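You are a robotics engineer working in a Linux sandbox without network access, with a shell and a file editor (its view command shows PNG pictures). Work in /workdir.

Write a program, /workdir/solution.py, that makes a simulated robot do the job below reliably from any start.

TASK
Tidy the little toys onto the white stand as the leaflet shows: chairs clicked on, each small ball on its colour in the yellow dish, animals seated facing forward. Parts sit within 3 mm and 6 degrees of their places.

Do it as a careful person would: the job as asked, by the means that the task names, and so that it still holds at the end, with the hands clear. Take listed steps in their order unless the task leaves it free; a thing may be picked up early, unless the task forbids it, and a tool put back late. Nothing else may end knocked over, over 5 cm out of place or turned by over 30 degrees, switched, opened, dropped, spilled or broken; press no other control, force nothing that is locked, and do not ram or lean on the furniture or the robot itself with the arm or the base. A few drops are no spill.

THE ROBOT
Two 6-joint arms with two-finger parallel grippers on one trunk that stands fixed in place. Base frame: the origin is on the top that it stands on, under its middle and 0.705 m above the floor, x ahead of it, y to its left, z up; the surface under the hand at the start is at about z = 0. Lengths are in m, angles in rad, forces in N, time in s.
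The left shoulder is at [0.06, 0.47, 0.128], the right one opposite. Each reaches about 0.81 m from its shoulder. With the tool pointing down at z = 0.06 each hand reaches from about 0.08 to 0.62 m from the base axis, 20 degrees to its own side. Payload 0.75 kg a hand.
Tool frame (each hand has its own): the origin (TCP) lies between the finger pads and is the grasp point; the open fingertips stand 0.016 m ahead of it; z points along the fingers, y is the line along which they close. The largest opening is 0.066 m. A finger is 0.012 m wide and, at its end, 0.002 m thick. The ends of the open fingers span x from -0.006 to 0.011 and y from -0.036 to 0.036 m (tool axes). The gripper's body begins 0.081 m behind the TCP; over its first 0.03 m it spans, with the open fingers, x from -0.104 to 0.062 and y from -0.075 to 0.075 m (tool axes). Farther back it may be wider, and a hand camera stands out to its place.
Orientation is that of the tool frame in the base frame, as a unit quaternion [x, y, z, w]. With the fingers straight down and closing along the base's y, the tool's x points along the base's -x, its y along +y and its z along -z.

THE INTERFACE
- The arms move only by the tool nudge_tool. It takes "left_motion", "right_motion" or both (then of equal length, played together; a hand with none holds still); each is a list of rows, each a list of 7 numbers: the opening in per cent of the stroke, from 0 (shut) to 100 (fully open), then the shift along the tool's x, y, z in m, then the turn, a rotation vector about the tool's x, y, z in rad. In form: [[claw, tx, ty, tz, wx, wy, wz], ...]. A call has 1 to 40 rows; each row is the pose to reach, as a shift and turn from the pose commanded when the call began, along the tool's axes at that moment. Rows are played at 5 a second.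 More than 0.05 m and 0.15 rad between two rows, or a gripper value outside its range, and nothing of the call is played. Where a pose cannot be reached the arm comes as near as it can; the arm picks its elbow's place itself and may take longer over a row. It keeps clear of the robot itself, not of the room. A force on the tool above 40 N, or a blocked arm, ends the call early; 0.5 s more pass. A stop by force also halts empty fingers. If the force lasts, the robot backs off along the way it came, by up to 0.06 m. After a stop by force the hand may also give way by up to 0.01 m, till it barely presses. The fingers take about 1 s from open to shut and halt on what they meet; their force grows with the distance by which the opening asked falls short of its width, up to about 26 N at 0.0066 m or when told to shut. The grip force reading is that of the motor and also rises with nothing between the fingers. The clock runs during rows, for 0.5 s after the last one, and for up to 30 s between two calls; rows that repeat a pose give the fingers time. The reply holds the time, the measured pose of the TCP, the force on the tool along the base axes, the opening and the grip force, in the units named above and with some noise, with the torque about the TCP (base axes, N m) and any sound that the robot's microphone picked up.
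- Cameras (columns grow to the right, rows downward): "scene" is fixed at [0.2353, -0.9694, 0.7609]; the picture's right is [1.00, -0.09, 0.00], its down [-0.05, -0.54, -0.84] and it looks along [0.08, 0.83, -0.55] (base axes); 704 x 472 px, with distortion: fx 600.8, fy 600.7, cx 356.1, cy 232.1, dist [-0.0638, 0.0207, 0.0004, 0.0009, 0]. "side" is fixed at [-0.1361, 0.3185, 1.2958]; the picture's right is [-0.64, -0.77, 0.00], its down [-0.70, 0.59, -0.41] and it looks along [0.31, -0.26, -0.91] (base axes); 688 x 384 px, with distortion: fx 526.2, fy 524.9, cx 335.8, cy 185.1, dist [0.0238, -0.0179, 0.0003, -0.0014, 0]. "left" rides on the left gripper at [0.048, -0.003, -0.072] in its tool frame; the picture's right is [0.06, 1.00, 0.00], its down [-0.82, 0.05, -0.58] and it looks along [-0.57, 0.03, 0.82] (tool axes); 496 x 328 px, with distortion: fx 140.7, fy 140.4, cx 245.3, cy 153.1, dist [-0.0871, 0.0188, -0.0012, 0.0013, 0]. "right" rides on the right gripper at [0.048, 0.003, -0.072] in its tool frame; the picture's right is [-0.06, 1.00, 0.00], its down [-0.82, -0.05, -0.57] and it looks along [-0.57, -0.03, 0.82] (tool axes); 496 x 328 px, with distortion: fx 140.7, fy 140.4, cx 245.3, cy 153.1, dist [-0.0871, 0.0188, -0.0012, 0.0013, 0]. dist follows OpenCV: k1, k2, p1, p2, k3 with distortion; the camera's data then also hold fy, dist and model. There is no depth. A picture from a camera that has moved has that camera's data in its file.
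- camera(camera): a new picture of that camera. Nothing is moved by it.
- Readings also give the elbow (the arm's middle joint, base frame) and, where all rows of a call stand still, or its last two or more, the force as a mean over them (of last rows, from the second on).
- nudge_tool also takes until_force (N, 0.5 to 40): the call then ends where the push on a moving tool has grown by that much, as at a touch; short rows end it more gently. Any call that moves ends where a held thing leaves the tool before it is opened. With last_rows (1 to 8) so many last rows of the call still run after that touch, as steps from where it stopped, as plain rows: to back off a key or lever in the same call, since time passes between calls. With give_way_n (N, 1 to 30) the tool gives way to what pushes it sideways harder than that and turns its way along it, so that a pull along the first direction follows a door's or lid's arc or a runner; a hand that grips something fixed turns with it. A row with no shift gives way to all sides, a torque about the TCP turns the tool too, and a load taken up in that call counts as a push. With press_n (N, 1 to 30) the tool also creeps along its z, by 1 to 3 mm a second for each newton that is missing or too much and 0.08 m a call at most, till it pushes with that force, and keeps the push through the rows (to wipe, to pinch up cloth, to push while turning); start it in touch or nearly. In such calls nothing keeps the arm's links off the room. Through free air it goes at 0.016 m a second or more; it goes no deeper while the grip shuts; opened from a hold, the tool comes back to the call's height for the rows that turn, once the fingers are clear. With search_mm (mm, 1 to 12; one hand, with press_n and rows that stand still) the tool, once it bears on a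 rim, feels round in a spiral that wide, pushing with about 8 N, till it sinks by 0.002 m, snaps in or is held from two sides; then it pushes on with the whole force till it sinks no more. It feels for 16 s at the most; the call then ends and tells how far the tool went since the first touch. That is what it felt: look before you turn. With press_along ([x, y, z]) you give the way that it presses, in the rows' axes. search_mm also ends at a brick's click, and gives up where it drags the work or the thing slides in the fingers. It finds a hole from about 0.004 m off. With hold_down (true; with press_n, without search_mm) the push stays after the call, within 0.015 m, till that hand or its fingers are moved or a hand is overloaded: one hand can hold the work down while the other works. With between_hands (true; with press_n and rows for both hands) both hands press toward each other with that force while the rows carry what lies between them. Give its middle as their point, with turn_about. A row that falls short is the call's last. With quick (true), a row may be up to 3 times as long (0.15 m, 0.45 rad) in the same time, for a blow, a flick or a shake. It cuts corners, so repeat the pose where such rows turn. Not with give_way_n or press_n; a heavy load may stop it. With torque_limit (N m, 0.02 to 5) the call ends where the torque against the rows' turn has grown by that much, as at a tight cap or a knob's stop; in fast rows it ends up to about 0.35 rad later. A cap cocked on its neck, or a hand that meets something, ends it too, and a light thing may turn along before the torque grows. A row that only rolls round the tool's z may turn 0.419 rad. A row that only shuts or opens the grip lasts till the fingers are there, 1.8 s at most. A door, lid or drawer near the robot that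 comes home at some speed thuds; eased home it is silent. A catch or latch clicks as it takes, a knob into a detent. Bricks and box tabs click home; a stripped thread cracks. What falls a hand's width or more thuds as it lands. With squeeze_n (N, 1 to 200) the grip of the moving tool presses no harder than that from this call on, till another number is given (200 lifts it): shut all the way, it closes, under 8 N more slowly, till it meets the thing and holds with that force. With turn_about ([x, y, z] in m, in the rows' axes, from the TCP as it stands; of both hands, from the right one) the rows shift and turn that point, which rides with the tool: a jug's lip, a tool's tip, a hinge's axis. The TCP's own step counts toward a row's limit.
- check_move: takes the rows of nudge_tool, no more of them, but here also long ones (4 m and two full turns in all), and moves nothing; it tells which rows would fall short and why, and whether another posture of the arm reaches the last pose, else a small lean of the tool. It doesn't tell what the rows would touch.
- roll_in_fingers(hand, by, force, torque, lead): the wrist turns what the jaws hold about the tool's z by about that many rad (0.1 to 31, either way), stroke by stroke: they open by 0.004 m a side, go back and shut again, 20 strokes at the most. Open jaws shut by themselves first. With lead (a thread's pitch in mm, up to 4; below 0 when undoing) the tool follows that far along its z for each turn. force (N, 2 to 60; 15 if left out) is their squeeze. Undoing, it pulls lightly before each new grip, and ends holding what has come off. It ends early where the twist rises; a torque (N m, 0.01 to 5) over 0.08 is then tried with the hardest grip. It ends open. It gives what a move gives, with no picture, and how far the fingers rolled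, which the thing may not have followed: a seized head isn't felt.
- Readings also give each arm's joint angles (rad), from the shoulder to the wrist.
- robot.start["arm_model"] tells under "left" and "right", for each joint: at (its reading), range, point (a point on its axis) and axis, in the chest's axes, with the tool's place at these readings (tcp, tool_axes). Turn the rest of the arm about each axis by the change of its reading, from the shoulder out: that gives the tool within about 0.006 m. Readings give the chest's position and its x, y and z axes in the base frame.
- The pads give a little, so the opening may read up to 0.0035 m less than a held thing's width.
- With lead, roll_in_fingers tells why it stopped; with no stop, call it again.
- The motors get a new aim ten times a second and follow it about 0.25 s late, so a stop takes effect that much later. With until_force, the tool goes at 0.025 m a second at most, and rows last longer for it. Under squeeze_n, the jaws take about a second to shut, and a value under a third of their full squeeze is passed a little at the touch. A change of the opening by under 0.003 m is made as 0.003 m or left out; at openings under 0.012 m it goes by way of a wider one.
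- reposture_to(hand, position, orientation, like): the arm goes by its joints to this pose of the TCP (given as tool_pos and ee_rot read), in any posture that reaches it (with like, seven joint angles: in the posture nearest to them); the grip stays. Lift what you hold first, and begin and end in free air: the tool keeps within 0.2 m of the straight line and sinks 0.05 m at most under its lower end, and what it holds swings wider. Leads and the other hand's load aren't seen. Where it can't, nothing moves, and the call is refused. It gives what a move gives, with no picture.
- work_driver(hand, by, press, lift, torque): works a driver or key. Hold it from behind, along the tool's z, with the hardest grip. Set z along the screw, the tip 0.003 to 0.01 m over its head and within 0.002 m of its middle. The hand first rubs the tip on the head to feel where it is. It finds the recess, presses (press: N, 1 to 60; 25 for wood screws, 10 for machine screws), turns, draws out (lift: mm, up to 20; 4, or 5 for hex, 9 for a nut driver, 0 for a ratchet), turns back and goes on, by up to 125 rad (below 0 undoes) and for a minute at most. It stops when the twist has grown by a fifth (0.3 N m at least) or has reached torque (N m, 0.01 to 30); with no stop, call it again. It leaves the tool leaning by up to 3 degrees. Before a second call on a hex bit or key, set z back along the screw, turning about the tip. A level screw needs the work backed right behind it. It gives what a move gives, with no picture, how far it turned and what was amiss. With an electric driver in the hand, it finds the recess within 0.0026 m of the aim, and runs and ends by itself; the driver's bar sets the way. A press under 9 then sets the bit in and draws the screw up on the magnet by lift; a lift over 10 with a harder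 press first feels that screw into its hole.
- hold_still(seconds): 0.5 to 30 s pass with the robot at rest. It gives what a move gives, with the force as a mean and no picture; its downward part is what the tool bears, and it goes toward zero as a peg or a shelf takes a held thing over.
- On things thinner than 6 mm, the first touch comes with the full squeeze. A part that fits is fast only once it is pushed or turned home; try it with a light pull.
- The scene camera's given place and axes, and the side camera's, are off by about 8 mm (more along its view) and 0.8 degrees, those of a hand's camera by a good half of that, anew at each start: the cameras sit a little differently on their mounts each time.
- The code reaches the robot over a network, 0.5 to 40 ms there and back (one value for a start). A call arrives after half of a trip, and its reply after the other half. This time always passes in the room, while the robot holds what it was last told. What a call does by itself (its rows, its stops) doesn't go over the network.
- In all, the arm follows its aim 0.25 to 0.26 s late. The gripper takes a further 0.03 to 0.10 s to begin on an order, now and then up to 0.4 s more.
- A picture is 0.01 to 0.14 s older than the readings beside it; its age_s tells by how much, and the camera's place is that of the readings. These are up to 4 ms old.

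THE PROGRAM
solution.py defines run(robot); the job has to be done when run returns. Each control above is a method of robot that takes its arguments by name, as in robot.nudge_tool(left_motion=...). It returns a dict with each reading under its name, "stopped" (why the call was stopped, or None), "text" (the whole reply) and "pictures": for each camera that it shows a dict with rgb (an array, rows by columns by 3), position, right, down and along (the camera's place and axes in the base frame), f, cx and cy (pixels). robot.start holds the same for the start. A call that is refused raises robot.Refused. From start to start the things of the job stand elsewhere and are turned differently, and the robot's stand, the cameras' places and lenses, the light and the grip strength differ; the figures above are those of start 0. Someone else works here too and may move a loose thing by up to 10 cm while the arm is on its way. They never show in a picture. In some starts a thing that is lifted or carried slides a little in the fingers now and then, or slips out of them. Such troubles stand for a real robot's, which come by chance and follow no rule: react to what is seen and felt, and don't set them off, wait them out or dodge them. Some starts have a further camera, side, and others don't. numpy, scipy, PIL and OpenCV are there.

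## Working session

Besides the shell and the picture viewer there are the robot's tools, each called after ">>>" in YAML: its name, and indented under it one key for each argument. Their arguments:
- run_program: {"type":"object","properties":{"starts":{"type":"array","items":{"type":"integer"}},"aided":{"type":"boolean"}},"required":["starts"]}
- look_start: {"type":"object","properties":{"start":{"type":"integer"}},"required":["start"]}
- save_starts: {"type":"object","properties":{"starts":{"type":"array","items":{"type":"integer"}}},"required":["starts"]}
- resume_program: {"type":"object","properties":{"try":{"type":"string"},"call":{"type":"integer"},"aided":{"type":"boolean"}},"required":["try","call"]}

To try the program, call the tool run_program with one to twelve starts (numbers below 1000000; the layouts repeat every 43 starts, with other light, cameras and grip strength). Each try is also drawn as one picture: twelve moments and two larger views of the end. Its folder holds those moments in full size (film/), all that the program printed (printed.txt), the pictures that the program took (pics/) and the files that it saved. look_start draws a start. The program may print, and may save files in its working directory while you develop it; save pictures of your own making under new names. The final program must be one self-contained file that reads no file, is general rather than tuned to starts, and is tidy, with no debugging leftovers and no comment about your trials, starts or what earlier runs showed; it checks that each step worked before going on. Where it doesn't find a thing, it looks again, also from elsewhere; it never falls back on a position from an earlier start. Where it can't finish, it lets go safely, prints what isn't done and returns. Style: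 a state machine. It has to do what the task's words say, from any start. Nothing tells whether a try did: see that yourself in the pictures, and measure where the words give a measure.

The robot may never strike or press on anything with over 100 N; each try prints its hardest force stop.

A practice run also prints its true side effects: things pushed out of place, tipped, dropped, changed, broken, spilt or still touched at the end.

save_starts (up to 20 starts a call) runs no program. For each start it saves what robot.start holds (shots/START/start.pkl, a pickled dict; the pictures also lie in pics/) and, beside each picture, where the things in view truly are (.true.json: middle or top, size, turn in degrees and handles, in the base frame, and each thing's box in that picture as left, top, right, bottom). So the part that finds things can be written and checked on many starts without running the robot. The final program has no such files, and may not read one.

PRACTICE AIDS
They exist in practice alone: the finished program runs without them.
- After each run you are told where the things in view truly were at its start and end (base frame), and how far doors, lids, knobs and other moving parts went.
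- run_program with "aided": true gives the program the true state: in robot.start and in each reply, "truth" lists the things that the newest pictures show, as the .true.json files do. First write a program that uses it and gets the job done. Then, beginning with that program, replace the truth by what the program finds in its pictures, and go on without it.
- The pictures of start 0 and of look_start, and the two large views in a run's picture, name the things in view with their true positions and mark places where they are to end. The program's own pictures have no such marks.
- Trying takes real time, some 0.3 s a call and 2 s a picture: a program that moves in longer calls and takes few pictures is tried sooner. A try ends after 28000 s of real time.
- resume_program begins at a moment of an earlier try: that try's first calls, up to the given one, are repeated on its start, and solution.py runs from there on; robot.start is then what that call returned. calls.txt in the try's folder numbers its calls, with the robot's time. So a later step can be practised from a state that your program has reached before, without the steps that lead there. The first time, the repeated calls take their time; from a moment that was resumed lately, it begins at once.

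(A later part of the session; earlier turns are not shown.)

```bash
cd /workdir && cat src/e_arm.py src/f_hand.py src/g_terrain.py
```

```text
# ---------------------------------------------------------------- arms

class Chain:
    """Kinematics of an arm. Joints: heading, shoulder, elbow, forearm roll, wrist pitch, wrist roll."""

    def __init__(self, start, side):
        model = start["arm_model"][side]
        _, shoulder, _, elbow, _, wrist, _ = np.array(model["point"])
        self.shoulder = shoulder + start["chest position"]
        self.upper, self.fore, self.hand = norm(elbow - shoulder), norm(wrist - elbow), norm(model["tcp"] - wrist)
        ahead = np.cross(model["axis"][1], UP)
        self.crook = np.arctan2((elbow - shoulder) @ ahead, (elbow - shoulder)[2]) - model["at"][1]
        self.low, self.high = np.array(model["range"])[[0, 1, 3, 4, 5, 6]].T

    def forward(self, joints):
        heading, shoulder, elbow, forearm, pitch, roll = np.moveaxis(joints, -1, 0)
        upper = about(2, heading) @ about(1, shoulder + self.crook)
        fore = about(2, heading) @ about(1, shoulder + elbow)
        tool = fore @ about(2, forearm) @ about(1, pitch) @ about(2, roll)
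        return pose(self.shoulder + self.upper * upper[..., 2] + self.fore * fore[..., 2] + self.hand * tool[..., 2], tool)

    def backward(self, frames, least_bend=0.0):
        """The joints for tool poses; the elbow keeps its least bend for those out of reach."""
        wrist = frames[..., :3, 3] - self.hand * frames[..., :3, 2] - self.shoulder
        heading, far = np.arctan2(wrist[..., 1], wrist[..., 0]), norm(wrist, axis=-1)
        bend = np.arccos(np.clip((far ** 2 - self.upper ** 2 - self.fore ** 2) / (2 * self.upper * self.fore), -1, 1))
        bend = np.maximum(bend, least_bend)
        upper = np.arccos(wrist[..., 2] / far) - np.arctan2(self.fore * np.sin(bend),
                                                            self.upper + self.fore * np.cos(bend))
        rest = np.swapaxes(about(2, heading) @ about(1, upper + bend), -1, -2) @ frames[..., :3, :3]
        return np.stack([heading, upper - self.crook, bend + self.crook, np.arctan2(rest[..., 1, 2], rest[..., 0, 2]),
                         np.arccos(np.clip(rest[..., 2, 2], -1, 1)), np.arctan2(rest[..., 2, 1], -rest[..., 2, 0])], -1)

    def slopes(self, joints, rider):
        """How each joint shifts and turns a pose that rides with the tool."""
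        frames = self.forward(joints + np.vstack([np.zeros(6), 1e-5 * np.eye(6)])) @ rider
        return offset(frames[1:], frames[0]).T / 1e-5

    def within_reach(self, joints):
        return np.clip(joints, self.low + 0.02, self.high - 0.02)

    def room(self, joints):
        """The least angle by which the joints stay inside their working ranges, and the elbow over the table."""
        low = np.maximum(self.low, [-np.pi, -np.pi, self.crook + 0.3, -1.5, 0.3, -np.pi])
        high = np.minimum(self.high, [np.pi, np.pi, np.pi, 1.5, np.pi, np.pi])
        outward = np.sin(joints[..., 1] + self.crook) * np.sin(joints[..., 0]) * np.sign(self.shoulder[1])
        return np.minimum(np.minimum(joints - low, high - joints).min(-1), 2 * (0.33 - outward))


class Stopped(Exception):
    """A move ended early."""


class Arm:
    """An arm with its calibration, moved so that its joints' friction is made up for."""

    FRICTION = np.array([2.5, 20.0, 6.5, 2.0, 4.0, 3.5]) * 1e-3
    STROKE = 66 * MM

    def __init__(self, robot, side):
        self.robot, self.side, self.chain = robot, side, Chain(robot.start, side)
        self.bias = np.zeros(6)
        self.correct(np.zeros(18))
        self.opening, self.heard, self.adrift = self.STROKE, "", False
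        self.read(robot.start)
        self.command, self.memory = self.reading, [(self.joints, self.bias)]

    def correct(self, errors):
        """Takes on errors of the joints' readings, of the arm's foot and of the tool's place on the wrist."""
        self.offsets = errors[:6]
        self.base, self.trim = moved(np.eye(4), errors[6:].reshape(2, 6))

    def read(self, reply):
        self.reply, self.gap = reply, reply[self.side + "_finger_gap"]
        self.heard += str(reply.get("heard", ""))
        self.force = np.array(reply[self.side + "_ft_force"])
        self.reading = pose(reply[self.side + "_tool_pos"], Rotation.from_quat(reply[self.side + "_ee_rot"]).as_matrix())
        self.joints = self.chain.backward(self.reading)

    @property
    def tool(self):
        return self.tool_at(self.joints)

    def tool_at(self, joints):
        return self.base @ self.chain.forward(joints + self.offsets) @ self.trim

    def joints_for(self, frames, least_bend=0.0):
        return wrap(self.chain.backward(inverse(self.base) @ frames @ inverse(self.trim), least_bend) - self.offsets)

    def nudge(self, steps, **options):
        rows = [[100 * self.opening / self.STROKE, *map(float, step)] for step in steps]
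        self.read(self.robot.nudge_tool(**{self.side + "_motion": rows}, **options))

    def send(self, commands):
        """Plays joint commands as rows of tool poses, in as many rows and calls as their limits ask for."""
        frames = [self.command]
        for frame in self.chain.forward(np.array(commands)):
            last, step = frames[-1], offset(frame, frames[-1])
            count = int(max(norm(step[:3]) / 0.048, norm(step[3:]) / 0.145)) + 1
            frames += [moved(last, step * (index + 1) / count) for index in range(count)]
        frames = np.array(frames[1:])
        while len(frames):
            rows = []
            for step in inverse(self.command) @ frames[:40]:
                if norm(turn_of(step)) > 2.8 or abs(turn_of(step)[:2]).max() > 1.4:
                    break
                rows.append(offset(step, np.eye(4)))
            self.nudge(rows)
            self.command, frames = frames[len(rows) - 1], frames[len(rows):]
            if self.reply["stopped"] or "out of reach" in self.reply["text"] or not is_near(self.reading, self.command, 70, 10):
                self.command, self.adrift = self.reading, True
                raise Stopped

    def bias_at(self, joints):
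        """What makes up for the joints' sag: nearby as it is now, farther off as it was in like postures."""
        if norm((joints - self.joints)[:3]) < 0.4:
            return self.bias
        postures, biases = map(np.array, zip(*self.memory))
        return np.average(biases, 0, (0.16 + norm((postures - joints)[:, :3], axis=1) ** 2) ** -2)

    def follow(self, path, gain=0.8):
        """Moves through a list of joint angles, takes the strain off the joints and learns their sag by the gain."""
        if self.adrift:
            self.anchor()
        sense, turning, commands = np.zeros(6), self.joints, []
        path = self.chain.within_reach(path)
        biases = np.linspace(self.bias, self.bias_at(path[-1]), len(path))
        for joints, bias in zip(path, biases):
            sense = np.where(abs(joints - turning) > 0.7e-3, np.sign(joints - turning), sense)
            turning = np.where((joints - turning) * sense > 0, joints, turning)
            commands.append(joints + bias + sense * self.FRICTION)
        self.send(commands + [commands[-1]] * 2 + [path[-1] + biases[-1]])
        self.bias = np.clip(biases[-1] + np.where(sense, gain, gain > 0) * (path[-1] - self.joints), -0.03, 0.03)
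        if gain > 0.5:
            self.memory.append((self.joints, self.bias))

    def paced(self, path, pace=0.03):
        """The path in even rows, easing in and out."""
        steps = offset(self.tool_at(path[1:]), self.tool_at(path[:-1]))
        rows = np.r_[0, np.cumsum(np.maximum(norm(steps[:, :3], axis=1) / pace, norm(steps[:, 3:], axis=1) / 0.105) + 1e-9)]
        count = int(1.3 * rows[-1]) + 1
        share = np.arange(1, count + 1) / count
        share -= 0.25 * np.sin(2 * np.pi * share) / (2 * np.pi)
        return np.array([np.interp(share * rows[-1], rows, joint) for joint in path.T]).T

    def go(self, target, pace=0.03):
        """Moves along the straight line to a tool pose nearby."""
        line = moved(self.tool, np.linspace(0, 1, 9)[:, None] * offset(target, self.tool))
        self.follow(self.paced(self.joints_for(line), pace))

    def settle(self, target, rider, level, tries):
        """Whether a pose that rides with the tool gets to where the tool's target would put it, within the level miss.

        The last millimetres are left to the shoulder and the wrist.
        """
        for left in range(tries, -1, -1):
            miss = offset(target @ rider, self.tool @ rider)
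            there = norm(miss[:2]) < level and abs(miss[2]) < MM and norm(miss[3:5]) < 1.5 * DEG > 2 * abs(miss[5])
            if there or not left:
                return there
            if norm(miss[:3]) > 5 * MM or norm(miss[3:5]) > 1.3 * DEG:
                self.go(target, 0.01)
                continue
            weight = np.array([1, 1, 0.6, 0.02, 0.02, 0.05])
            slopes = self.chain.slopes(self.joints + self.offsets, rider)[:, [1, 3, 4, 5]]
            step = np.zeros(6)
            step[[1, 3, 4, 5]] = np.linalg.lstsq(slopes * weight[:, None], miss * weight, rcond=None)[0]
            self.follow([self.joints + step * (abs(step) > [0, 1.5e-3, 0, 1e-3, 1e-3, 6e-3])], 0.4)

    def push(self, target):
        """Moves slowly toward a pose that something may bar."""
        self.follow(self.paced(self.joints_for(np.array([self.tool, target])), 0.003), 0)

    def grip(self, opening, rows=7):
        """Stops pushing where the tool is, and moves the fingers."""
        self.opening = opening
        self.send([self.joints + self.bias] * rows)

    def feel(self):
        """Presses straight down, feeling about for the hole that its load is to sink into."""
        self.nudge(np.zeros((2, 6)), press_n=10, search_mm=3, press_along=(-self.tool[2, :3]).tolist())
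        self.command = self.reading

    def anchor(self):
        """Makes the commanded pose known again after a stop."""
        place, facing, joints = [self.reply[self.side + key] for key in ("_tool_pos", "_ee_rot", "_joint angles")]
        with contextlib.suppress(self.robot.Refused):
            reply = self.robot.reposture_to(hand=self.side, position=place, orientation=facing, like=joints)
            self.command, self.adrift = self.reading, False
            self.read(reply)


DOWN = np.diag([-1.0, 1.0, -1.0])


def hand_balls(opening):
    """Balls (centre and radius, in the tool's frame) that cover the hand."""
    tips = [(8.6, 0, 16.5, 0), (8.6, 2, 16.5, 0), (3.6, 2, 16.5, 0), (-1.4, 2, 16.5, 0), (-1.4, 0, 16.5, 0)]
    roots = [(26, 4, -44, 0), (24, 27, -39, 0), (-2, 26, -47, 0), (-28, 25, -56, 0), (-28, 7, -56, 0)]
    knuckle = [(x, 15, z, 13) for x, z in ((16, -50), (0, -56), (-16, -62), (13, -68), (0, -74), (-14, -76))]
    finger = np.vstack([*np.linspace(tips, roots, 7), knuckle]) + (0, opening / MM / 2, 0, 0)
    body = [(0, y, -111, 30) for y in (-45, -15, 15, 45)] + [(0, 0, -150, 42), (0, 0, -200, 45)]
    underside = [(x, y, min(-90, x / 4 - 83), 10) for x in range(22, -100, -15)
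                 for y in np.linspace(-1, 1, 10) * min(66, 84 + 0.7 * x)]
    camera_and_bracket = [(48, 0, -86, 18), (45, 0, -112, 20), (-45, 0, -120, 25), (-80, 0, -116, 28)]
    return np.vstack([finger, finger * (1, -1, 1, 1), body, underside, camera_and_bracket]) * MM


class Hand(Arm):
    """An arm with the camera on its gripper."""

    def __init__(self, robot, side):
        super().__init__(robot, side)
        self.load = self.held = None  # the part in the fingers, and its pose in the tool's frame
        view, fingers = View(robot.start["pictures"][side]), finger_shape(self.gap)
        view.frame = inverse(self.reading) @ view.frame
        fits = [Fit([view], fingers, pose(9 * MM * (np.array(shift) - 1)), spread(5, 5, 0.3, 0.3),
                    reaches=(14, 10, 6, 4, 2.5, 2), expected=np.eye(4)) for shift in np.ndindex(3, 3, 3)]
        self.mount = inverse(max(fits, key=lambda fit: fit.count).frame) @ view.frame

    def balls(self):
        if self.load is None:
            return hand_balls(self.opening)
        points = apply(self.held, self.load.points)
        return np.vstack([hand_balls(self.gap), np.c_[points, np.zeros(len(points))]])

    def view_of(self, reply):
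        view = View(reply["pictures"][self.side])
        view.hand, view.joints = self, self.joints
        view.riders.append((finger_shape(self.gap), inverse(self.mount)))
        return self.placed(view)

    def placed(self, view):
        view.tool = self.tool_at(view.joints)
        view.frame = view.tool @ self.mount
        return view

    def look(self):
        view = self.view_of(self.robot.camera(camera=self.side))
        if self.load is not None:
            self.load.frame = view.tool @ self.held
        return view

    def viewpoints(self, point, ranges, leans):
        """Tool poses, all around, from which the camera sees the point clear of the fingers."""
        bearing, lean, yaw, far = [values.ravel() for values in np.meshgrid(
            np.arange(12) * 30 * DEG, np.multiply(leans, DEG), np.arange(12) * 30 * DEG, ranges)]
        rotation = about(2, bearing) @ about(1, lean) @ about(2, yaw - bearing) @ DOWN
        return pose(point, rotation) @ pose(-self.mount[:3, 3] - far[:, None] * unit(UP - 0.12 * AHEAD))


class Calibration:
    """Estimates the errors of both arms, with the stand's place, from sightings of the stand."""

    DEVIATIONS = np.r_[np.array([0.5, 0.5, 0.5, 5, 5, 5]) * DEG, deviations(3, 3, 0.2, 0.6), deviations(1.2, 1.2, 0.3, 0.1)]

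    def __init__(self, hands):
        self.hands, self.sightings = hands, {hand: [] for hand in hands}
        self.stand, self.misses = None, np.zeros(0)

    def add(self, view, fit):
        doubt = 0.3 * np.linalg.inv(fit.information + spread(30, 30, 10, 10)) + np.diag(deviations(0.15, 0.15, 0.07, 0.07) ** 2)
        self.sightings[view.hand].append((view.joints, inverse(view.tool) @ fit.frame, np.linalg.inv(np.linalg.cholesky(doubt))))
        if self.stand is None:
            self.stand = pose(fit.frame[:3, 3] * (1, 1, 0), yaw=yaw_of(fit.frame))
            self.unknowns = np.r_[np.zeros(36), self.stand[:2, 3] / MM, yaw_of(fit.frame) / DEG]

    def is_sound(self):
        """Whether both hands have seen the stand often enough, and always at the same place."""
        return min(map(len, self.sightings.values())) >= 4 and np.percentile(norm(self.misses, axis=1), 85) < 15

    def _residuals(self, unknowns):
        self.stand, misses = pose((*unknowns[36:38] * MM, 0), yaw=unknowns[38] * DEG), []
        for hand, errors in zip(self.hands, unknowns[:36].reshape(2, 18)):
            hand.correct(errors * self.DEVIATIONS)
            if self.sightings[hand]:
                joints, seen, weights = map(np.array, zip(*self.sightings[hand]))
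                misses.append((weights @ offset(hand.tool_at(joints) @ seen, self.stand)[..., None])[..., 0])
        self.misses = np.vstack(misses)
        return np.r_[self.misses.ravel(), unknowns[:36]]

    def solve(self):
        self.unknowns = least_squares(self._residuals, self.unknowns, loss="soft_l1", f_scale=2, max_nfev=40).x
        self._residuals(self.unknowns)


# ---------------------------------------------------------------- keeping clear

def unexplored_ground():
    """Heights to reckon with before the table has been seen; more of them far from the robot."""
    return np.where(FINE.robot, 0.4, 0.14 + np.maximum(FINE.xy[..., 0] - 0.45, 0))


def explored_ground(views, things):
    """Heights to reckon with, with mounds where the views show neither table nor things; and where it is smooth."""
    points, plain, strange, rough, seen = FINE.points(8 * MM), 0, 0.5, 5.0, 5.0
    for view in views:
        pixels, far = view.project(points), norm(points - view.frame[:3, 3], axis=1)
        table = (view.chance[..., COLOUR["wood"]] + view.chance[..., BLACK])[view.nearest(pixels)]
        depth, weight = view.depths(things)[view.nearest(pixels)], view.inside(pixels) / far ** 4
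        plain = plain + weight * np.where(depth == FAR, table, 0.1 * (depth > 0.12))
        strange = strange + weight * (depth == FAR) * (1 - table)
        sharp, soft = [cv2.GaussianBlur(view.ycc[..., 0], (0, 0), blur)[view.nearest(pixels)] for blur in (0.8, 2.5)]
        rough = rough + weight * (depth == FAR) * abs(sharp - soft) / (soft + 0.02)
        seen = seen + weight * (depth == FAR)
    taken = (strange > plain).reshape(FINE.shape).astype(np.uint8)
    taken = cv2.morphologyEx(cv2.morphologyEx(taken, cv2.MORPH_OPEN, FINE.disc(5 * MM)), cv2.MORPH_CLOSE, FINE.disc(12 * MM))
    inward = cv2.distanceTransform(taken, cv2.DIST_L2, 5) * FINE.pitch
    heights = np.where(inward > 0, np.minimum(15 * MM + 2.2 * inward, unexplored_ground() + 0.06), 5 * MM)
    smooth = cv2.blur((rough / seen).reshape(FINE.shape), (3, 3)) < 0.06
    return np.where(FINE.robot, 0.4, heights), smooth & (inward == 0)


class Terrain:
    """Everything on the table as columns, between walls to both sides, with the distance to them from any point."""

    LEVEL, TOP = 4 * MM, 0.26

    def __init__(self, heights, things, walls):
        heights, self.walls = heights.copy(), walls
        for shape, frame in things:
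            middle = apply(frame, shape.middle)
            near = norm(FINE.xy - middle[:2], axis=-1) < shape.radius
            eye = middle * (1, 1, 0) + FAR * UP
            rays = unit(np.c_[FINE.xy[near], np.full(near.sum(), middle[2])] - eye)
            depth, _ = shape.cast(apply(inverse(frame), eye), rays @ frame[:3, :3])
            heights[near] = np.maximum(heights[near], FAR + depth * rays[:, 2])
        self.heights, layers = heights, [np.zeros(FINE.shape, np.float32)]
        for level in np.arange(self.LEVEL, self.TOP, self.LEVEL):
            aside = cv2.distanceTransform((heights < level).astype(np.uint8), cv2.DIST_L2, 5)
            aslant = cv2.erode(layers[-1], FINE.disc(5 * MM)) + float(np.hypot(self.LEVEL, 5 * MM))
            layers.append(np.min([(aside.clip(0.5, 200) - 0.5) * FINE.pitch, layers[-1] + self.LEVEL, aslant], 0))
        self.layers = np.array(layers, np.float32)

    def distance(self, points):
        level = np.clip(points[..., 2] / self.LEVEL, 0, len(self.layers) - 1).astype(int)
        cells = FINE.cells(points)
        return np.min([self.layers[(level, *cells)] + np.maximum(points[..., 2] - self.TOP, 0) + self.LEVEL / 2,
                       points[..., 2] - self.heights[cells], self.walls - abs(points[..., 1])], 0)

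    def clearance(self, frames, balls):
        """The least distance of the balls that ride with each of the frames."""
        groups = np.array_split(balls, 16)
        return np.min([(self.distance(apply(frames, group[:, :3])) - group[:, 3]).min(-1) for group in groups], 0)


def route(hand, goal, terrain, balls, margin=20 * MM):
    """Joint angles up, across and down to the goal pose, at the least height that keeps the margin."""
    start, choices = hand.tool, []
    for level in max(start[2, 3], goal[2, 3]) + np.arange(0, 0.24, 0.015):
        rise, fall = [hand.joints_for(shifted(end, np.linspace(0, max(level - end[2, 3], 0), 8)[:, None] * UP), 0.35)
                      for end in (start, goal)]
        across = np.linspace(*hand.chain.within_reach([rise[-1], fall[-1]]), 40)
        path = hand.chain.within_reach(np.vstack([hand.joints, rise[1:], across, fall[:0:-1], hand.joints_for(goal)]))
        clear = terrain.clearance(hand.tool_at(path), balls)
        wanted = np.minimum(np.repeat([clear[0], margin, clear[-1]], [8, 40, 8]), margin)
        choices.append((norm(np.maximum(wanted - clear, 0)) + 0.03 * level, path))
    return min(choices, key=lambda choice: choice[0])[1]
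```

```bash
cd /workdir && cat src/h_parts.py; sed -n 1,230p src/j_job.py
```

```text
# ---------------------------------------------------------------- the parts

PAD = np.array([3.6, 0, 16.5]) * MM  # between the middles of the fingertips' ends


class Thing:
    """Something to be found by a patch of its colour."""

    patch = np.zeros(3)  # the middle of that patch
    width = 0.0          # its radius
    resting = 3 * MM     # the usual height of the origin
    turns = 24           # headings worth trying in a search
    grain = 0.1 * MM     # the finest detail that its model has right
    steady = 0.0         # keeps a fit from turning where a turn doesn't show

    def __init__(self, name, shape, colour):
        self.name, self.shape, self.colour, self.frame = name, shape, COLOUR[colour], None
        self.yaws = np.arange(self.turns) * 2 * np.pi / self.turns
        self.reach = norm(self.patch - shape.middle) + 1.15 * shape.radius


class Stand(Thing):
    """The stand, with the given parts on their seats."""

    patch, width, resting, turns = np.array([*DISH_PEG, STAND_TOP]) * MM, 30 * MM, 0.0, 36

    def __init__(self, parts=()):
        super().__init__("stand", Assembly(stand_shape(), [(part.shape, part.seat[:3, 3]) for part in parts]), "yellow")
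        self.width = max([self.width, *[part.width for part in parts]])


class Part(Thing):
    """Something to be gripped and put on its seat, a pose on the stand."""

    pinch = np.zeros(3)  # the point that the fingers close on
    depths = [0.0]       # how far the fingertips may reach past it
    sink = 0.0           # how much deeper they may go once they are lined up
    gap = opening = 0.0  # between the fingers: holding it, and on the way to it
    rise = 50 * MM       # from the grip to where the fingertips are well above it
    peg = 0.0            # the height of the peg that it goes on
    crosswise = 0.0      # the cost of a grip from front to back
    leaning = 48         # how far a grip may lean from its axis (degrees)
    play = (2.0, 4.0)    # how far from its seat it may be seen (mm and degrees)

    def __init__(self, name, shape, colour, seat, base=None):
        super().__init__(name, shape, colour)
        self.seat, self.base = pose(np.array(seat) * MM), base
        self.seated, self.tries = False, 0
        heading, lean, depth = [values.ravel() for values in np.meshgrid(
            np.arange(0, 360, 10) * DEG, np.arange(-self.leaning, self.leaning + 1, 6) * DEG, self.depths)]
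        self.grips = pose(self.pinch, about(2, heading) @ about(1, lean) @ DOWN) @ pose(depth[:, None] * UP - PAD)
        self.grip_costs = self.crosswise * np.cos(heading) ** 4 + 2 * (depth < depth.max())
        self.points = shape.points[ConvexHull(shape.points).vertices]


class Chair(Part):
    patch, width = 20 * MM * UP, 28 * MM
    pinch, crosswise, leaning = 13 * MM * UP, 0.1, 120
    gap, opening, peg = 55 * MM, 66 * MM, 10.7 * MM

    def __init__(self, colour):
        super().__init__(colour + " chair", chair_shape(colour), colour, (*CHAIR_PEGS[colour], STAND_TOP))


class Dish(Part):
    patch, width, play = 10 * MM * UP, 60 * MM, (2.0, 2.7)
    pinch, sink, gap, opening, rise, peg = 8 * MM * UP, 1.5 * MM, 26 * MM, 37 * MM, 40 * MM, 15.3 * MM

    def __init__(self):
        super().__init__("dish", dish_shape(), "yellow", (*DISH_PEG, STAND_TOP))


class Ball(Part):
    width, resting, turns, grain, steady = 22 * MM, 27 * MM, 1, 2.4 * MM, spread(1e3, 1e3, 1e-3, 1e-3)
    depths, gap, opening = [9 * MM], 43 * MM, 60 * MM

    def __init__(self, colour, dish):
        seat = (*np.add(DISH_PEG, CUPS[colour]), STAND_TOP + BALL_SEAT)
        super().__init__(colour + " ball", ball_shape(colour), colour, seat, dish)


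class Animal(Part):
    patch, width = np.array([0, 3, 35]) * MM, 20 * MM
    pinch, depths, crosswise, leaning = np.array([0, 3.2, 53.3]) * MM, [9 * MM, 4.5 * MM], 0.6, 120
    gap, opening, rise, play = 34 * MM, 56 * MM, 62 * MM, (1.4, 4.0)

    def __init__(self, name, fur, features, chair):
        seat = chair.seat[:3, 3] / MM + (0, -3.75, SEAT_TOP)
        super().__init__(name, animal_shape(fur, features), fur, seat, chair)


def leaflet_parts():
    """The parts in the leaflet's order."""
    blue, red, dish = Chair("blue"), Chair("red"), Dish()
    return [blue, red, dish, *[Ball(colour, dish) for colour in CUPS],
            Animal("rabbit", "white", RABBIT, blue), Animal("bear", "brown", BEAR, red)]


def awkwardness(hand, frames, terrain, part, margin=1.0):
    """The cost of tool poses at a part: infinite where they are out of reach or touch something, by the margin."""
    lean, slant = np.pi - tilt_of(frames), abs(frames[..., 2, 1])
    costs, chosen = np.full(lean.shape, np.inf), (lean < (66 - 10 * margin) * DEG) & (slant < 0.5 - 0.15 * margin)
    frames, lean, slant = frames[chosen], lean[chosen], slant[chosen]
    room = np.minimum(*[hand.chain.room(hand.joints_for(shifted(frames, UP * lift))) for lift in (0, part.rise)])
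    clear = terrain.clearance(frames, hand_balls(part.opening))
    cost = lean ** 2 + 3 * slant + 0.04 / np.clip(room, 0.01, 0.4) + 2 * MM / np.clip(clear, 1e-4, 15 * MM)
    costs[chosen] = np.where((room > 0.04 * margin) & (clear > (4 * margin - 2) * MM), cost, np.inf)
    return costs


# ---------------------------------------------------------------- the job

JOINT_WEIGHTS = np.array([3, 3, 3, 1.5, 1.5, 0.5])
LANES = {"left": [0.1, 0.33], "right": [-0.15]}
ROUGHLY, RESTING, IN_HAND = spread(20, 15, 6, 10), spread(10, 3, 0.5, 15), spread(4, 4, 5, 8)
SEATED, FIXED = spread(5, 0.4, 0.5, 10), spread(1, 1, 0.2, 0.6)
SURE, LIKELY, HELD = 0.46, 0.35, 0.27  # least scores of a fit: anywhere, where the thing is expected, in the fingers
TRIES, STOPS = 14, 25                  # for each part, and in all


class Job:
    """A state machine: each state is a method that returns the next one."""

    def __init__(self, robot):
        self.robot = robot
        self.hands = [Hand(robot, side) for side in ("left", "right")]
        self.stand, self.parts = Stand(), leaflet_parts()
        self.ground, self.smooth = unexplored_ground(), None
        self.hand = self.part = None  # the hand at work and the part in question
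        self.grip = None              # the tool's pose in that part's frame
        self.source = None            # where the part was picked up
        self.stopover = None          # where it is to be set down, if not on its seat
        self.vouched = False          # whether the other hand has just seen the stand
        self.surveys = self.stops = self.misses = 0

    def run(self):
        state = self.survey
        while state and self.stops < 2 * STOPS:
            try:
                state = state()
            except (Stopped, self.robot.Refused):
                self.stops, state = self.stops + 1, self.recover
        missing = [part.name for part in self.parts if not part.seated]
        print("Not in place: " + ", ".join(missing) if missing else "All toys are in place.")

    # -------- what is where

    def things(self, *without):
        return [(thing.shape, thing.frame) for thing in (self.stand, *self.parts)
                if thing.frame is not None and thing not in without]

    def terrain(self, *without):
        walls = max([0.51, *[abs(frame[1, 3]) + 0.12 for _, frame in self.things()]])
        return Terrain(self.ground, self.things(*without, *[hand.load for hand in self.hands]), walls)

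    def place_stand(self, frame):
        for part in self.parts:
            if part.seated:
                part.frame = frame @ inverse(self.stand.frame) @ part.frame
        self.stand.frame = frame

    def seat(self, part):
        return self.stand.frame @ part.seat

    def target(self, height=0.0):
        """The tool's pose that puts its load at the height over where it is to go."""
        goal = self.seat(self.part) if self.stopover is None else self.stopover
        return shifted(goal @ inverse(self.hand.held), UP * height)

    def is_held(self):
        return self.hand.gap > 0.5 * self.part.gap

    def is_on_peg(self):
        return self.part.peg and is_near(self.hand.tool @ self.hand.held, self.seat(self.part), 7, 15)

    # -------- moving and looking

    def travel(self, goal):
        hand = self.hand
        hand.follow(hand.paced(route(hand, goal, self.terrain(), hand.balls()), 0.03 if hand.load is None else 0.015))

    def lift(self, height):
        hand = self.hand
        goal = hand.tool_at(hand.joints_for(shifted(hand.tool, UP * height), 0.3))
        hand.go(goal, 0.01 if hand.load is None else 0.005)

    def park(self, hand):
        self.hand, rest = hand, pose(hand.chain.shoulder * (1, 0.85, 0) + (0.17, 0, 0.25), DOWN)
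        if not is_near(hand.tool, rest, 60, 180):
            self.travel(rest)

    def use(self, hand):
        for other in self.hands:
            if other is not hand:
                self.park(other)
        self.hand = hand

    def look_at(self, point, ranges, leans, earlier=None):
        """A view of the point: one unlike the earlier ones, or without those one with the hand square."""
        hand = self.hand
        frames = hand.viewpoints(point, ranges, leans)
        joints = hand.joints_for(frames)
        if earlier is None:
            cost = norm(turn_of(frames[:, :3, :3] @ DOWN), axis=1)
        else:
            unlike = [norm((joints - view.joints) * JOINT_WEIGHTS, axis=1) for view in earlier]
            cost = 0.3 * norm((joints - hand.joints) * JOINT_WEIGHTS, axis=1) - np.min(unlike or [0], 0)
        free = (hand.chain.room(joints) > 0.08) & (self.terrain().clearance(frames, hand.balls()) > 22 * MM)
        if free.any():
            self.travel(frames[free][cost[free].argmin()])
        return hand.look()

    def look_around(self, point, ranges=(0.22, 0.26)):
        """Three views of the point, by the nearest free hand."""
        free = [hand for hand in self.hands if hand.load is None]
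        self.use(min(free, key=lambda hand: norm(hand.chain.shoulder - point)))
        views = []
        for _ in range(3):
            views.append(self.look_at(point, ranges, (0, 18, 35), views))
        return views

    def sweep(self, hand):
        """Views of the table along lanes that run away from the robot."""
        self.use(hand)
        return [self.look_at(np.array([x, y, 0.02]), [0.29], (0, 10, 20, 30))
                for number, y in enumerate(LANES[hand.side]) for x in (0.44, 0.29, 0.14)[::(-1) ** number]]

    def sight(self, calibration, view):
        """Calibrates with the stand, if the view shows it."""
        reaches, fit = (12, 8, 5, 3, 2), None
        view.hand.placed(view)
        if calibration.sightings[view.hand]:
            fit = Fit([view], self.stand.shape, calibration.stand, ROUGHLY, (), reaches)
        if fit is None or fit.support < 0.7:
            fit = likeliest(upright_fits(self.stand, [view], [], ROUGHLY, reaches))
        if fit and fit.support > 0.7 and fit.count > 120:
            calibration.add(view, fit)
            calibration.solve()

    def leads(self, part):
        """Places to look for the part: where it was last, then wherever a sweep shows its colour."""
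        if part.frame is not None:
            yield apply(part.frame, part.patch) * (1, 1, 0) + 25 * MM * UP
        views = [view for hand in self.hands for view in self.sweep(hand)]
        for fit in self.ranked(part, tumbled_fits(part, views, self.things(), 8))[:3]:
            yield apply(fit.frame, part.patch)

    def ranked(self, part, fits):
        """The likeliest fits first; those on few edges, tilted, or where something unknown stood, count for less."""
        for fit in fits:
            fit.score *= fit.count / (fit.count + 20)
            fit.score -= 0.1 * self.is_cluttered(apply(fit.frame, part.patch)) + 0.03 * (tilt_of(fit.frame) > 3 * DEG)
        return sorted(fits, key=lambda fit: -fit.score)

    def is_cluttered(self, place):
        """Whether something unknown stood at the place when the table was surveyed."""
        return self.ground[FINE.cells(place)] > 20 * MM

    def sees_load(self, view, least=HELD):
        """Measures the part between the fingers anew, if the view shows it there."""
        hand, part = self.hand, self.part
        expected = view.tool @ hand.held
        fit = best_fit(part, [view], self.things(part), expected, IN_HAND, (10, 6, 4, 2.5, 2), 0.4)
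        seen = fit.score > least and is_near(fit.frame, expected, 25, 360)
        if seen:
            hand.held, part.frame = inverse(view.tool) @ fit.frame, fit.frame
        return seen

    def clings(self, view):
        """Whether the part has come up with the open hand."""
        left_behind = best_fit(self.part, [view], self.things(self.part), self.part.frame, RESTING, faith=0.3)
        return left_behind.score < SURE and self.sees_load(view, max(left_behind.score + 0.1, LIKELY))

    def sees_stand(self, views):
        """Measures the stand anew, if it is still where it was."""
        chairs = [part for part in self.parts if isinstance(part, Chair)]
        fixed = chairs if all(chair.seated for chair in chairs) else []
        fit = Fit(views, Stand(fixed).shape, self.stand.frame, FIXED, self.things(self.stand, *fixed), (5, 4, 2.5, 2))
        if fit.support > 0.55:
            self.place_stand(fit.frame)
        return fit.support > 0.55

    def locate_stand(self, views):
        """Whether the views show the stand, with all that is on it, where it was or anywhere else."""
        if self.sees_stand(views):
            return True
        seated = [part for part in self.parts if part.seated]
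        fit = likeliest(upright_fits(Stand(seated), views, self.things(self.stand, *seated), RESTING), LIKELY)
        if fit:
            self.place_stand(fit.frame)
        return bool(fit) and self.sees_stand(views)

    def sits_right(self, part, views, leeway=0.0):
        """Whether the views show the part on its seat, within its play and the leeway; they also tell its pose."""
        fit = best_fit(part, views, self.things(part), self.seat(part), SEATED, faith=0.3)
        if fit.score > LIKELY:
            part.frame = fit.frame
        return fit.score > LIKELY and is_near(fit.frame, self.seat(part), *np.add(part.play, leeway + 0.07 * part.tries))

    # -------- planning

    def costs(self, terrain, frames):
        """The awkwardness of each grip, for each hand, on the part at these poses."""
        tools = frames[..., None, :, :] @ self.part.grips
        return np.array([awkwardness(hand, tools, terrain, self.part) for hand in self.hands])

    def stopovers(self, terrain):
        """Poses on smooth, free table, as near to both arms as may be: upright, and lying if the part lies now."""
        part, tilt = self.part, tilt_of(self.part.frame)
        attitudes, radius = [pose((part.resting - 3 * MM) * UP)], part.width + 8 * MM
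        if tilt > 50 * DEG and part.leaning > 90:
            level = turn(unit(np.cross(UP, part.frame[:3, 2])) * (np.pi / 2 - tilt)) @ part.frame[:3, :3]
            lying = pose(rotation=level) @ pose(-part.patch)
            attitudes, radius = attitudes + [shifted(lying, -UP * apply(lying, part.points)[:, 2].min())], part.reach
        free = self.smooth & FINE.workable & (terrain.heights < 6 * MM)
        room = cv2.distanceTransform(free.astype(np.uint8), cv2.DIST_L2, 5) * FINE.pitch
        far = np.max([norm(FINE.xy - hand.chain.shoulder[:2], axis=-1) for hand in self.hands], 0)
        cost, spots = far - terrain.layers[5].clip(0, 0.09) + 9 * np.maximum(radius - room, 0), []
        for _ in range(3):
            spots.append(FINE.xy[np.unravel_index(cost.argmin(), FINE.shape)])
            cost[norm(FINE.xy - spots[-1], axis=-1) < 50 * MM] += 1
        return np.array([pose((*spot, 0), yaw=yaw) @ attitude
                         for attitude in attitudes for spot in spots for yaw in part.yaws[::2]])

    # -------- states

    def survey(self):
        """Calibrates both arms on the stand, and finds the parts and whatever else stands about."""
        self.surveys += 1
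        if self.surveys > 4:
            return self.finish
        calibration, views = Calibration(self.hands), []
        for hand in self.hands:
            along, around = self.sweep(hand), []
            for view in along:
                if calibration.stand is None or view.shows(calibration.stand[:3, 3]):
                    self.sight(calibration, view)
            while calibration.stand is not None and len(around) < 5:
```

```bash
cd /workdir && sed -n 231,480p src/j_job.py
```

```text
                around.append(self.look_at(apply(calibration.stand, STAND_TOP * MM * UP), (0.26, 0.3), (0, 18, 35), around))
                self.sight(calibration, around[-1])
            views += along + around
        if not calibration.is_sound():
            return self.survey
        views = [view.hand.placed(view) for view in views]
        self.stand.frame = calibration.stand
        for part in sorted(self.parts, key=lambda part: -part.width):
            fit = likeliest(upright_fits(part, views, self.things(), RESTING), LIKELY + 0.05)
            part.frame = fit and fit.frame
        self.ground, self.smooth = explored_ground(views, self.things())
        return self.choose

    def choose(self):
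        """Turns to a part that the survey has missed, or else to the first one of the leaflet that isn't seated."""
        missed = [part for part in self.parts if part.frame is None and not part.tries]
        due = [part for part in self.parts if not part.seated and part.tries < TRIES and (not part.base or part.base.seated)]
        if self.stops >= STOPS or not missed + due:
            return self.review
        self.part = (missed + due)[0]
        self.part.tries += 1
        return self.find if self.part.frame is None else self.plan

    def find(self):
        """Looks for a part that isn't where it was thought to be, however it lies now."""
        part = self.part
        for place in self.leads(part):
            for _ in range(2):
                views, part.frame = self.look_around(place), None
                if part.base and self.sees_stand(views) and self.sits_right(part, views, 0.3):
                    part.seated = True
                    return self.choose
                part.frame = None
                fits = upright_fits(part, views, self.things(), RESTING) + tumbled_fits(part, views, self.things(), 2)
                if not (fit := likeliest(self.ranked(part, fits), 0.15)):
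                    break
                looked_at, place = place, apply(fit.frame, part.patch)
                if fit.score > (LIKELY if norm(place - looked_at) < 40 * MM else SURE):
                    part.frame = fit.frame
                    if self.is_cluttered(place):
                        self.ground[norm(FINE.xy - place[:2], axis=-1) < part.reach] = 5 * MM
                    return self.choose
        part.tries += 4
        return self.choose

    def find_stand(self):
        """Looks for the stand with the free hand, while the other one keeps its load."""
        carrier, self.misses = self.hand, self.misses + 1
        self.lift(40 * MM)
        self.vouched = self.locate_stand(self.look_around(self.stand.frame[:3, 3], (0.3, 0.34)))
        self.use(carrier)
        return self.carry

    def plan(self):
        """Chooses the hand and the grip, and a stopover on the table if one grip won't do."""
        part, terrain = self.part, self.terrain(self.part)
        loose = (lambda cost: cost.min(-1, keepdims=True)) if isinstance(part, Ball) else (lambda cost: cost)
        taking, putting = self.costs(terrain, part.frame) + part.grip_costs, loose(self.costs(terrain, self.seat(part)))
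        cost, self.stopover = taking + putting, None
        if cost.min() > 2.3:
            stopovers = self.stopovers(terrain)
            between, onward = loose(self.costs(terrain, stopovers)), putting
            for _ in range(2):
                by_way = between + (between + (part.grip_costs + onward)[:, None]).min((0, 2))[:, None]
                onward = np.minimum(putting, by_way.min(1))
            both = taking[:, None] + by_way
            if both.min() < cost.min():
                choice = both.min((0, 2)).argmin()
                cost, self.stopover = both[:, choice], stopovers[choice]
        if not np.isfinite(cost.min()):
            part.tries += 3
            return self.find
        hand, grip = np.unravel_index(cost.argmin(), cost.shape)
        self.grip = part.grips[grip]
        self.use(self.hands[hand])
        return self.approach

    def approach(self):
        """Lowers the open hand around the part, which it watches on the way."""
        hand, part = self.hand, self.part
        hand.opening, planned = part.opening, part.frame
        self.travel(shifted(planned @ self.grip, UP * part.rise))
        for share in (0.6, 0.0, None):
            fit = best_fit(part, [hand.look()], self.things(part), part.frame, RESTING, faith=0.15)
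            if fit.score > LIKELY:
                part.frame = fit.frame
            if fit.score <= LIKELY or not is_near(fit.frame, planned, 10, 12):
                self.lift(part.rise)
                return self.choose if fit.score > SURE else self.find
            if share is not None:
                hand.go(shifted(part.frame @ self.grip, UP * share * part.rise), 0.008)
        hand.settle(shifted(part.frame @ self.grip, -UP * part.sink), pose(PAD), 1.2 * MM, 3)
        return self.grasp

    def grasp(self):
        """Closes the fingers and lifts, unless the part is a chair that is on its peg already."""
        hand, part = self.hand, self.part
        hand.load, hand.held, hand.heard = part, inverse(hand.tool) @ part.frame, ""
        hand.held[1, 3] -= apply(hand.held, part.pinch)[1]
        self.source, self.misses = part.frame, 0
        hand.grip(0)
        if abs(hand.gap - part.gap) > 9 * MM:
            return self.let_go
        if not (isinstance(part, Chair) and self.is_on_peg()):
            self.lift(part.rise)
        return self.carry

    def carry(self):
        """Makes sure of the hold, and brings the part over where it is to go."""
        hand, part = self.hand, self.part
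        if not self.is_held():
            return self.let_go
        if isinstance(part, Chair) and self.is_on_peg():
            self.stopover = None
            return self.press if self.misses < 3 else self.release
        seen, terrain = self.sees_load(hand.look()), self.terrain()
        if isinstance(part, Ball):
            grip = part.grips[self.costs(terrain, self.target() @ hand.held)[self.hands.index(hand)].argmin()]
            hand.held = pose(hand.held[:3, 3], grip[:3, :3].T)
        fit_to_go = np.isfinite(awkwardness(hand, self.target(), terrain, part, 0))
        if not fit_to_go or (self.stopover is None and (not seen or self.misses > 3 or self.stops > STOPS)):
            spots = self.stopovers(terrain)
            cost = awkwardness(hand, spots @ inverse(hand.held), terrain, part) + 2 * tilt_of(spots)
            self.stopover = spots[cost.argmin()] if np.isfinite(cost.min()) else self.source
        self.travel(self.target(part.rise))
        return self.lower

    def lower(self):
        """Lines the part up with its place in ever smaller steps, watching both."""
        hand, part = self.hand, self.part
        if self.stopover is not None:
            self.sees_load(hand.look())
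            hand.go(self.target(10 * MM), 0.008)
            hand.push(self.target(-3 * MM))
            return self.release
        heights = part.peg + np.array([5.5, 2.5, 2.5, 2.5] if part.peg else [8, 4, 1.3, 1.3, 1.3]) * MM
        vouched, self.vouched = self.vouched, False
        for height in heights:
            view, planned = hand.look(), self.target()
            if not self.is_held():
                return self.let_go
            if not self.sees_load(view) or not is_near(self.target(), planned, 20, 15):
                return self.retry
            if not self.sees_stand([view]) and not vouched:
                return self.find_stand
            if self.target(height)[2, 3] < hand.tool[2, 3] - 5 * MM:
                hand.go(self.target(height), 0.008)
            if hand.settle(self.target(height), hand.held, 0.6 * MM, 4) and height == heights[-1]:
                break
        return self.engage if part.peg else self.release

    def engage(self):
        """Starts the part onto its peg, by feel if it comes down on the peg's rim."""
        hand, part = self.hand, self.part
        hand.push(self.target(part.peg - 6 * MM))
        if (hand.tool - self.target(part.peg))[2, 3] > -3 * MM:
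            hand.feel()
            view = hand.look()
            if not self.sees_load(view):
                return self.retry
            self.sees_stand([view])
        return self.press

    def press(self):
        """Pushes the part down its peg; a chair ever harder, till it is heard to snap on."""
        hand, part = self.hand, self.part
        hand.push(self.target(-4 * MM))
        if not self.is_on_peg():
            return self.retry
        if isinstance(part, Chair):
            for depth in np.arange(9, 55, 5) * MM:
                if "snap" in hand.heard or hand.force[2] > 30:
                    break
                hand.push(self.target(-depth))
            part.seated = "snap" in hand.heard or is_near(hand.tool, self.target(), 3, 6)
        return self.release

    def retry(self):
        """Rises to line the part up anew."""
        self.misses += 1
        self.lift(15 * MM)
        return self.carry

    def release(self):
        """Opens the fingers, rises and checks how the part sits."""
        hand, part = self.hand, self.part
        hand.grip(0, 2)
        part.frame, hand.load = hand.tool @ hand.held, None
        hand.grip(part.opening)
        self.lift(part.rise)
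        view = hand.look()
        if not part.seated and part.tries < TRIES and self.clings(view):
            hand.load, part.tries, self.stopover, self.misses = part, part.tries + 1, None, 0
            hand.grip(0)
            return self.carry
        if self.stopover is None:
            self.sees_stand([view])
            right = self.sits_right(part, [view])
            part.seated = part.seated if isinstance(part, Chair) else right
        return self.choose

    def let_go(self):
        """Gives up a hold that has failed."""
        hand, part = self.hand, self.part
        part.frame, hand.load = hand.tool @ hand.held, None
        hand.grip(part.opening)
        self.lift(50 * MM)
        return self.find

    def recover(self):
        """Goes on after a move was stopped."""
        if self.smooth is None:
            self.lift(30 * MM)
            return self.survey
        if self.hand.load and self.hand.load.seated:
            return self.release
        for hand in self.hands:
            if hand.load:
                self.use(hand)
                self.misses += 1
                return self.carry
        self.lift(40 * MM)
        return self.choose

    def review(self):
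        """Looks over the parts that lie loose on their seats."""
        views = self.look_around(apply(self.stand.frame, np.array([0, 20, 55]) * MM), (0.25, 0.28))
        self.locate_stand(views)
        loose = [part for part in self.parts if part.seated and not part.peg]
        amiss = [part for part in loose if not self.sits_right(part, views, 0.6)]
        for part in amiss:
            part.seated = False
        return self.choose if amiss else self.finish

    def finish(self):
        """Takes the hands away."""
        for hand in self.hands:
            self.park(hand)


def run(robot):
    Job(robot).run()
```

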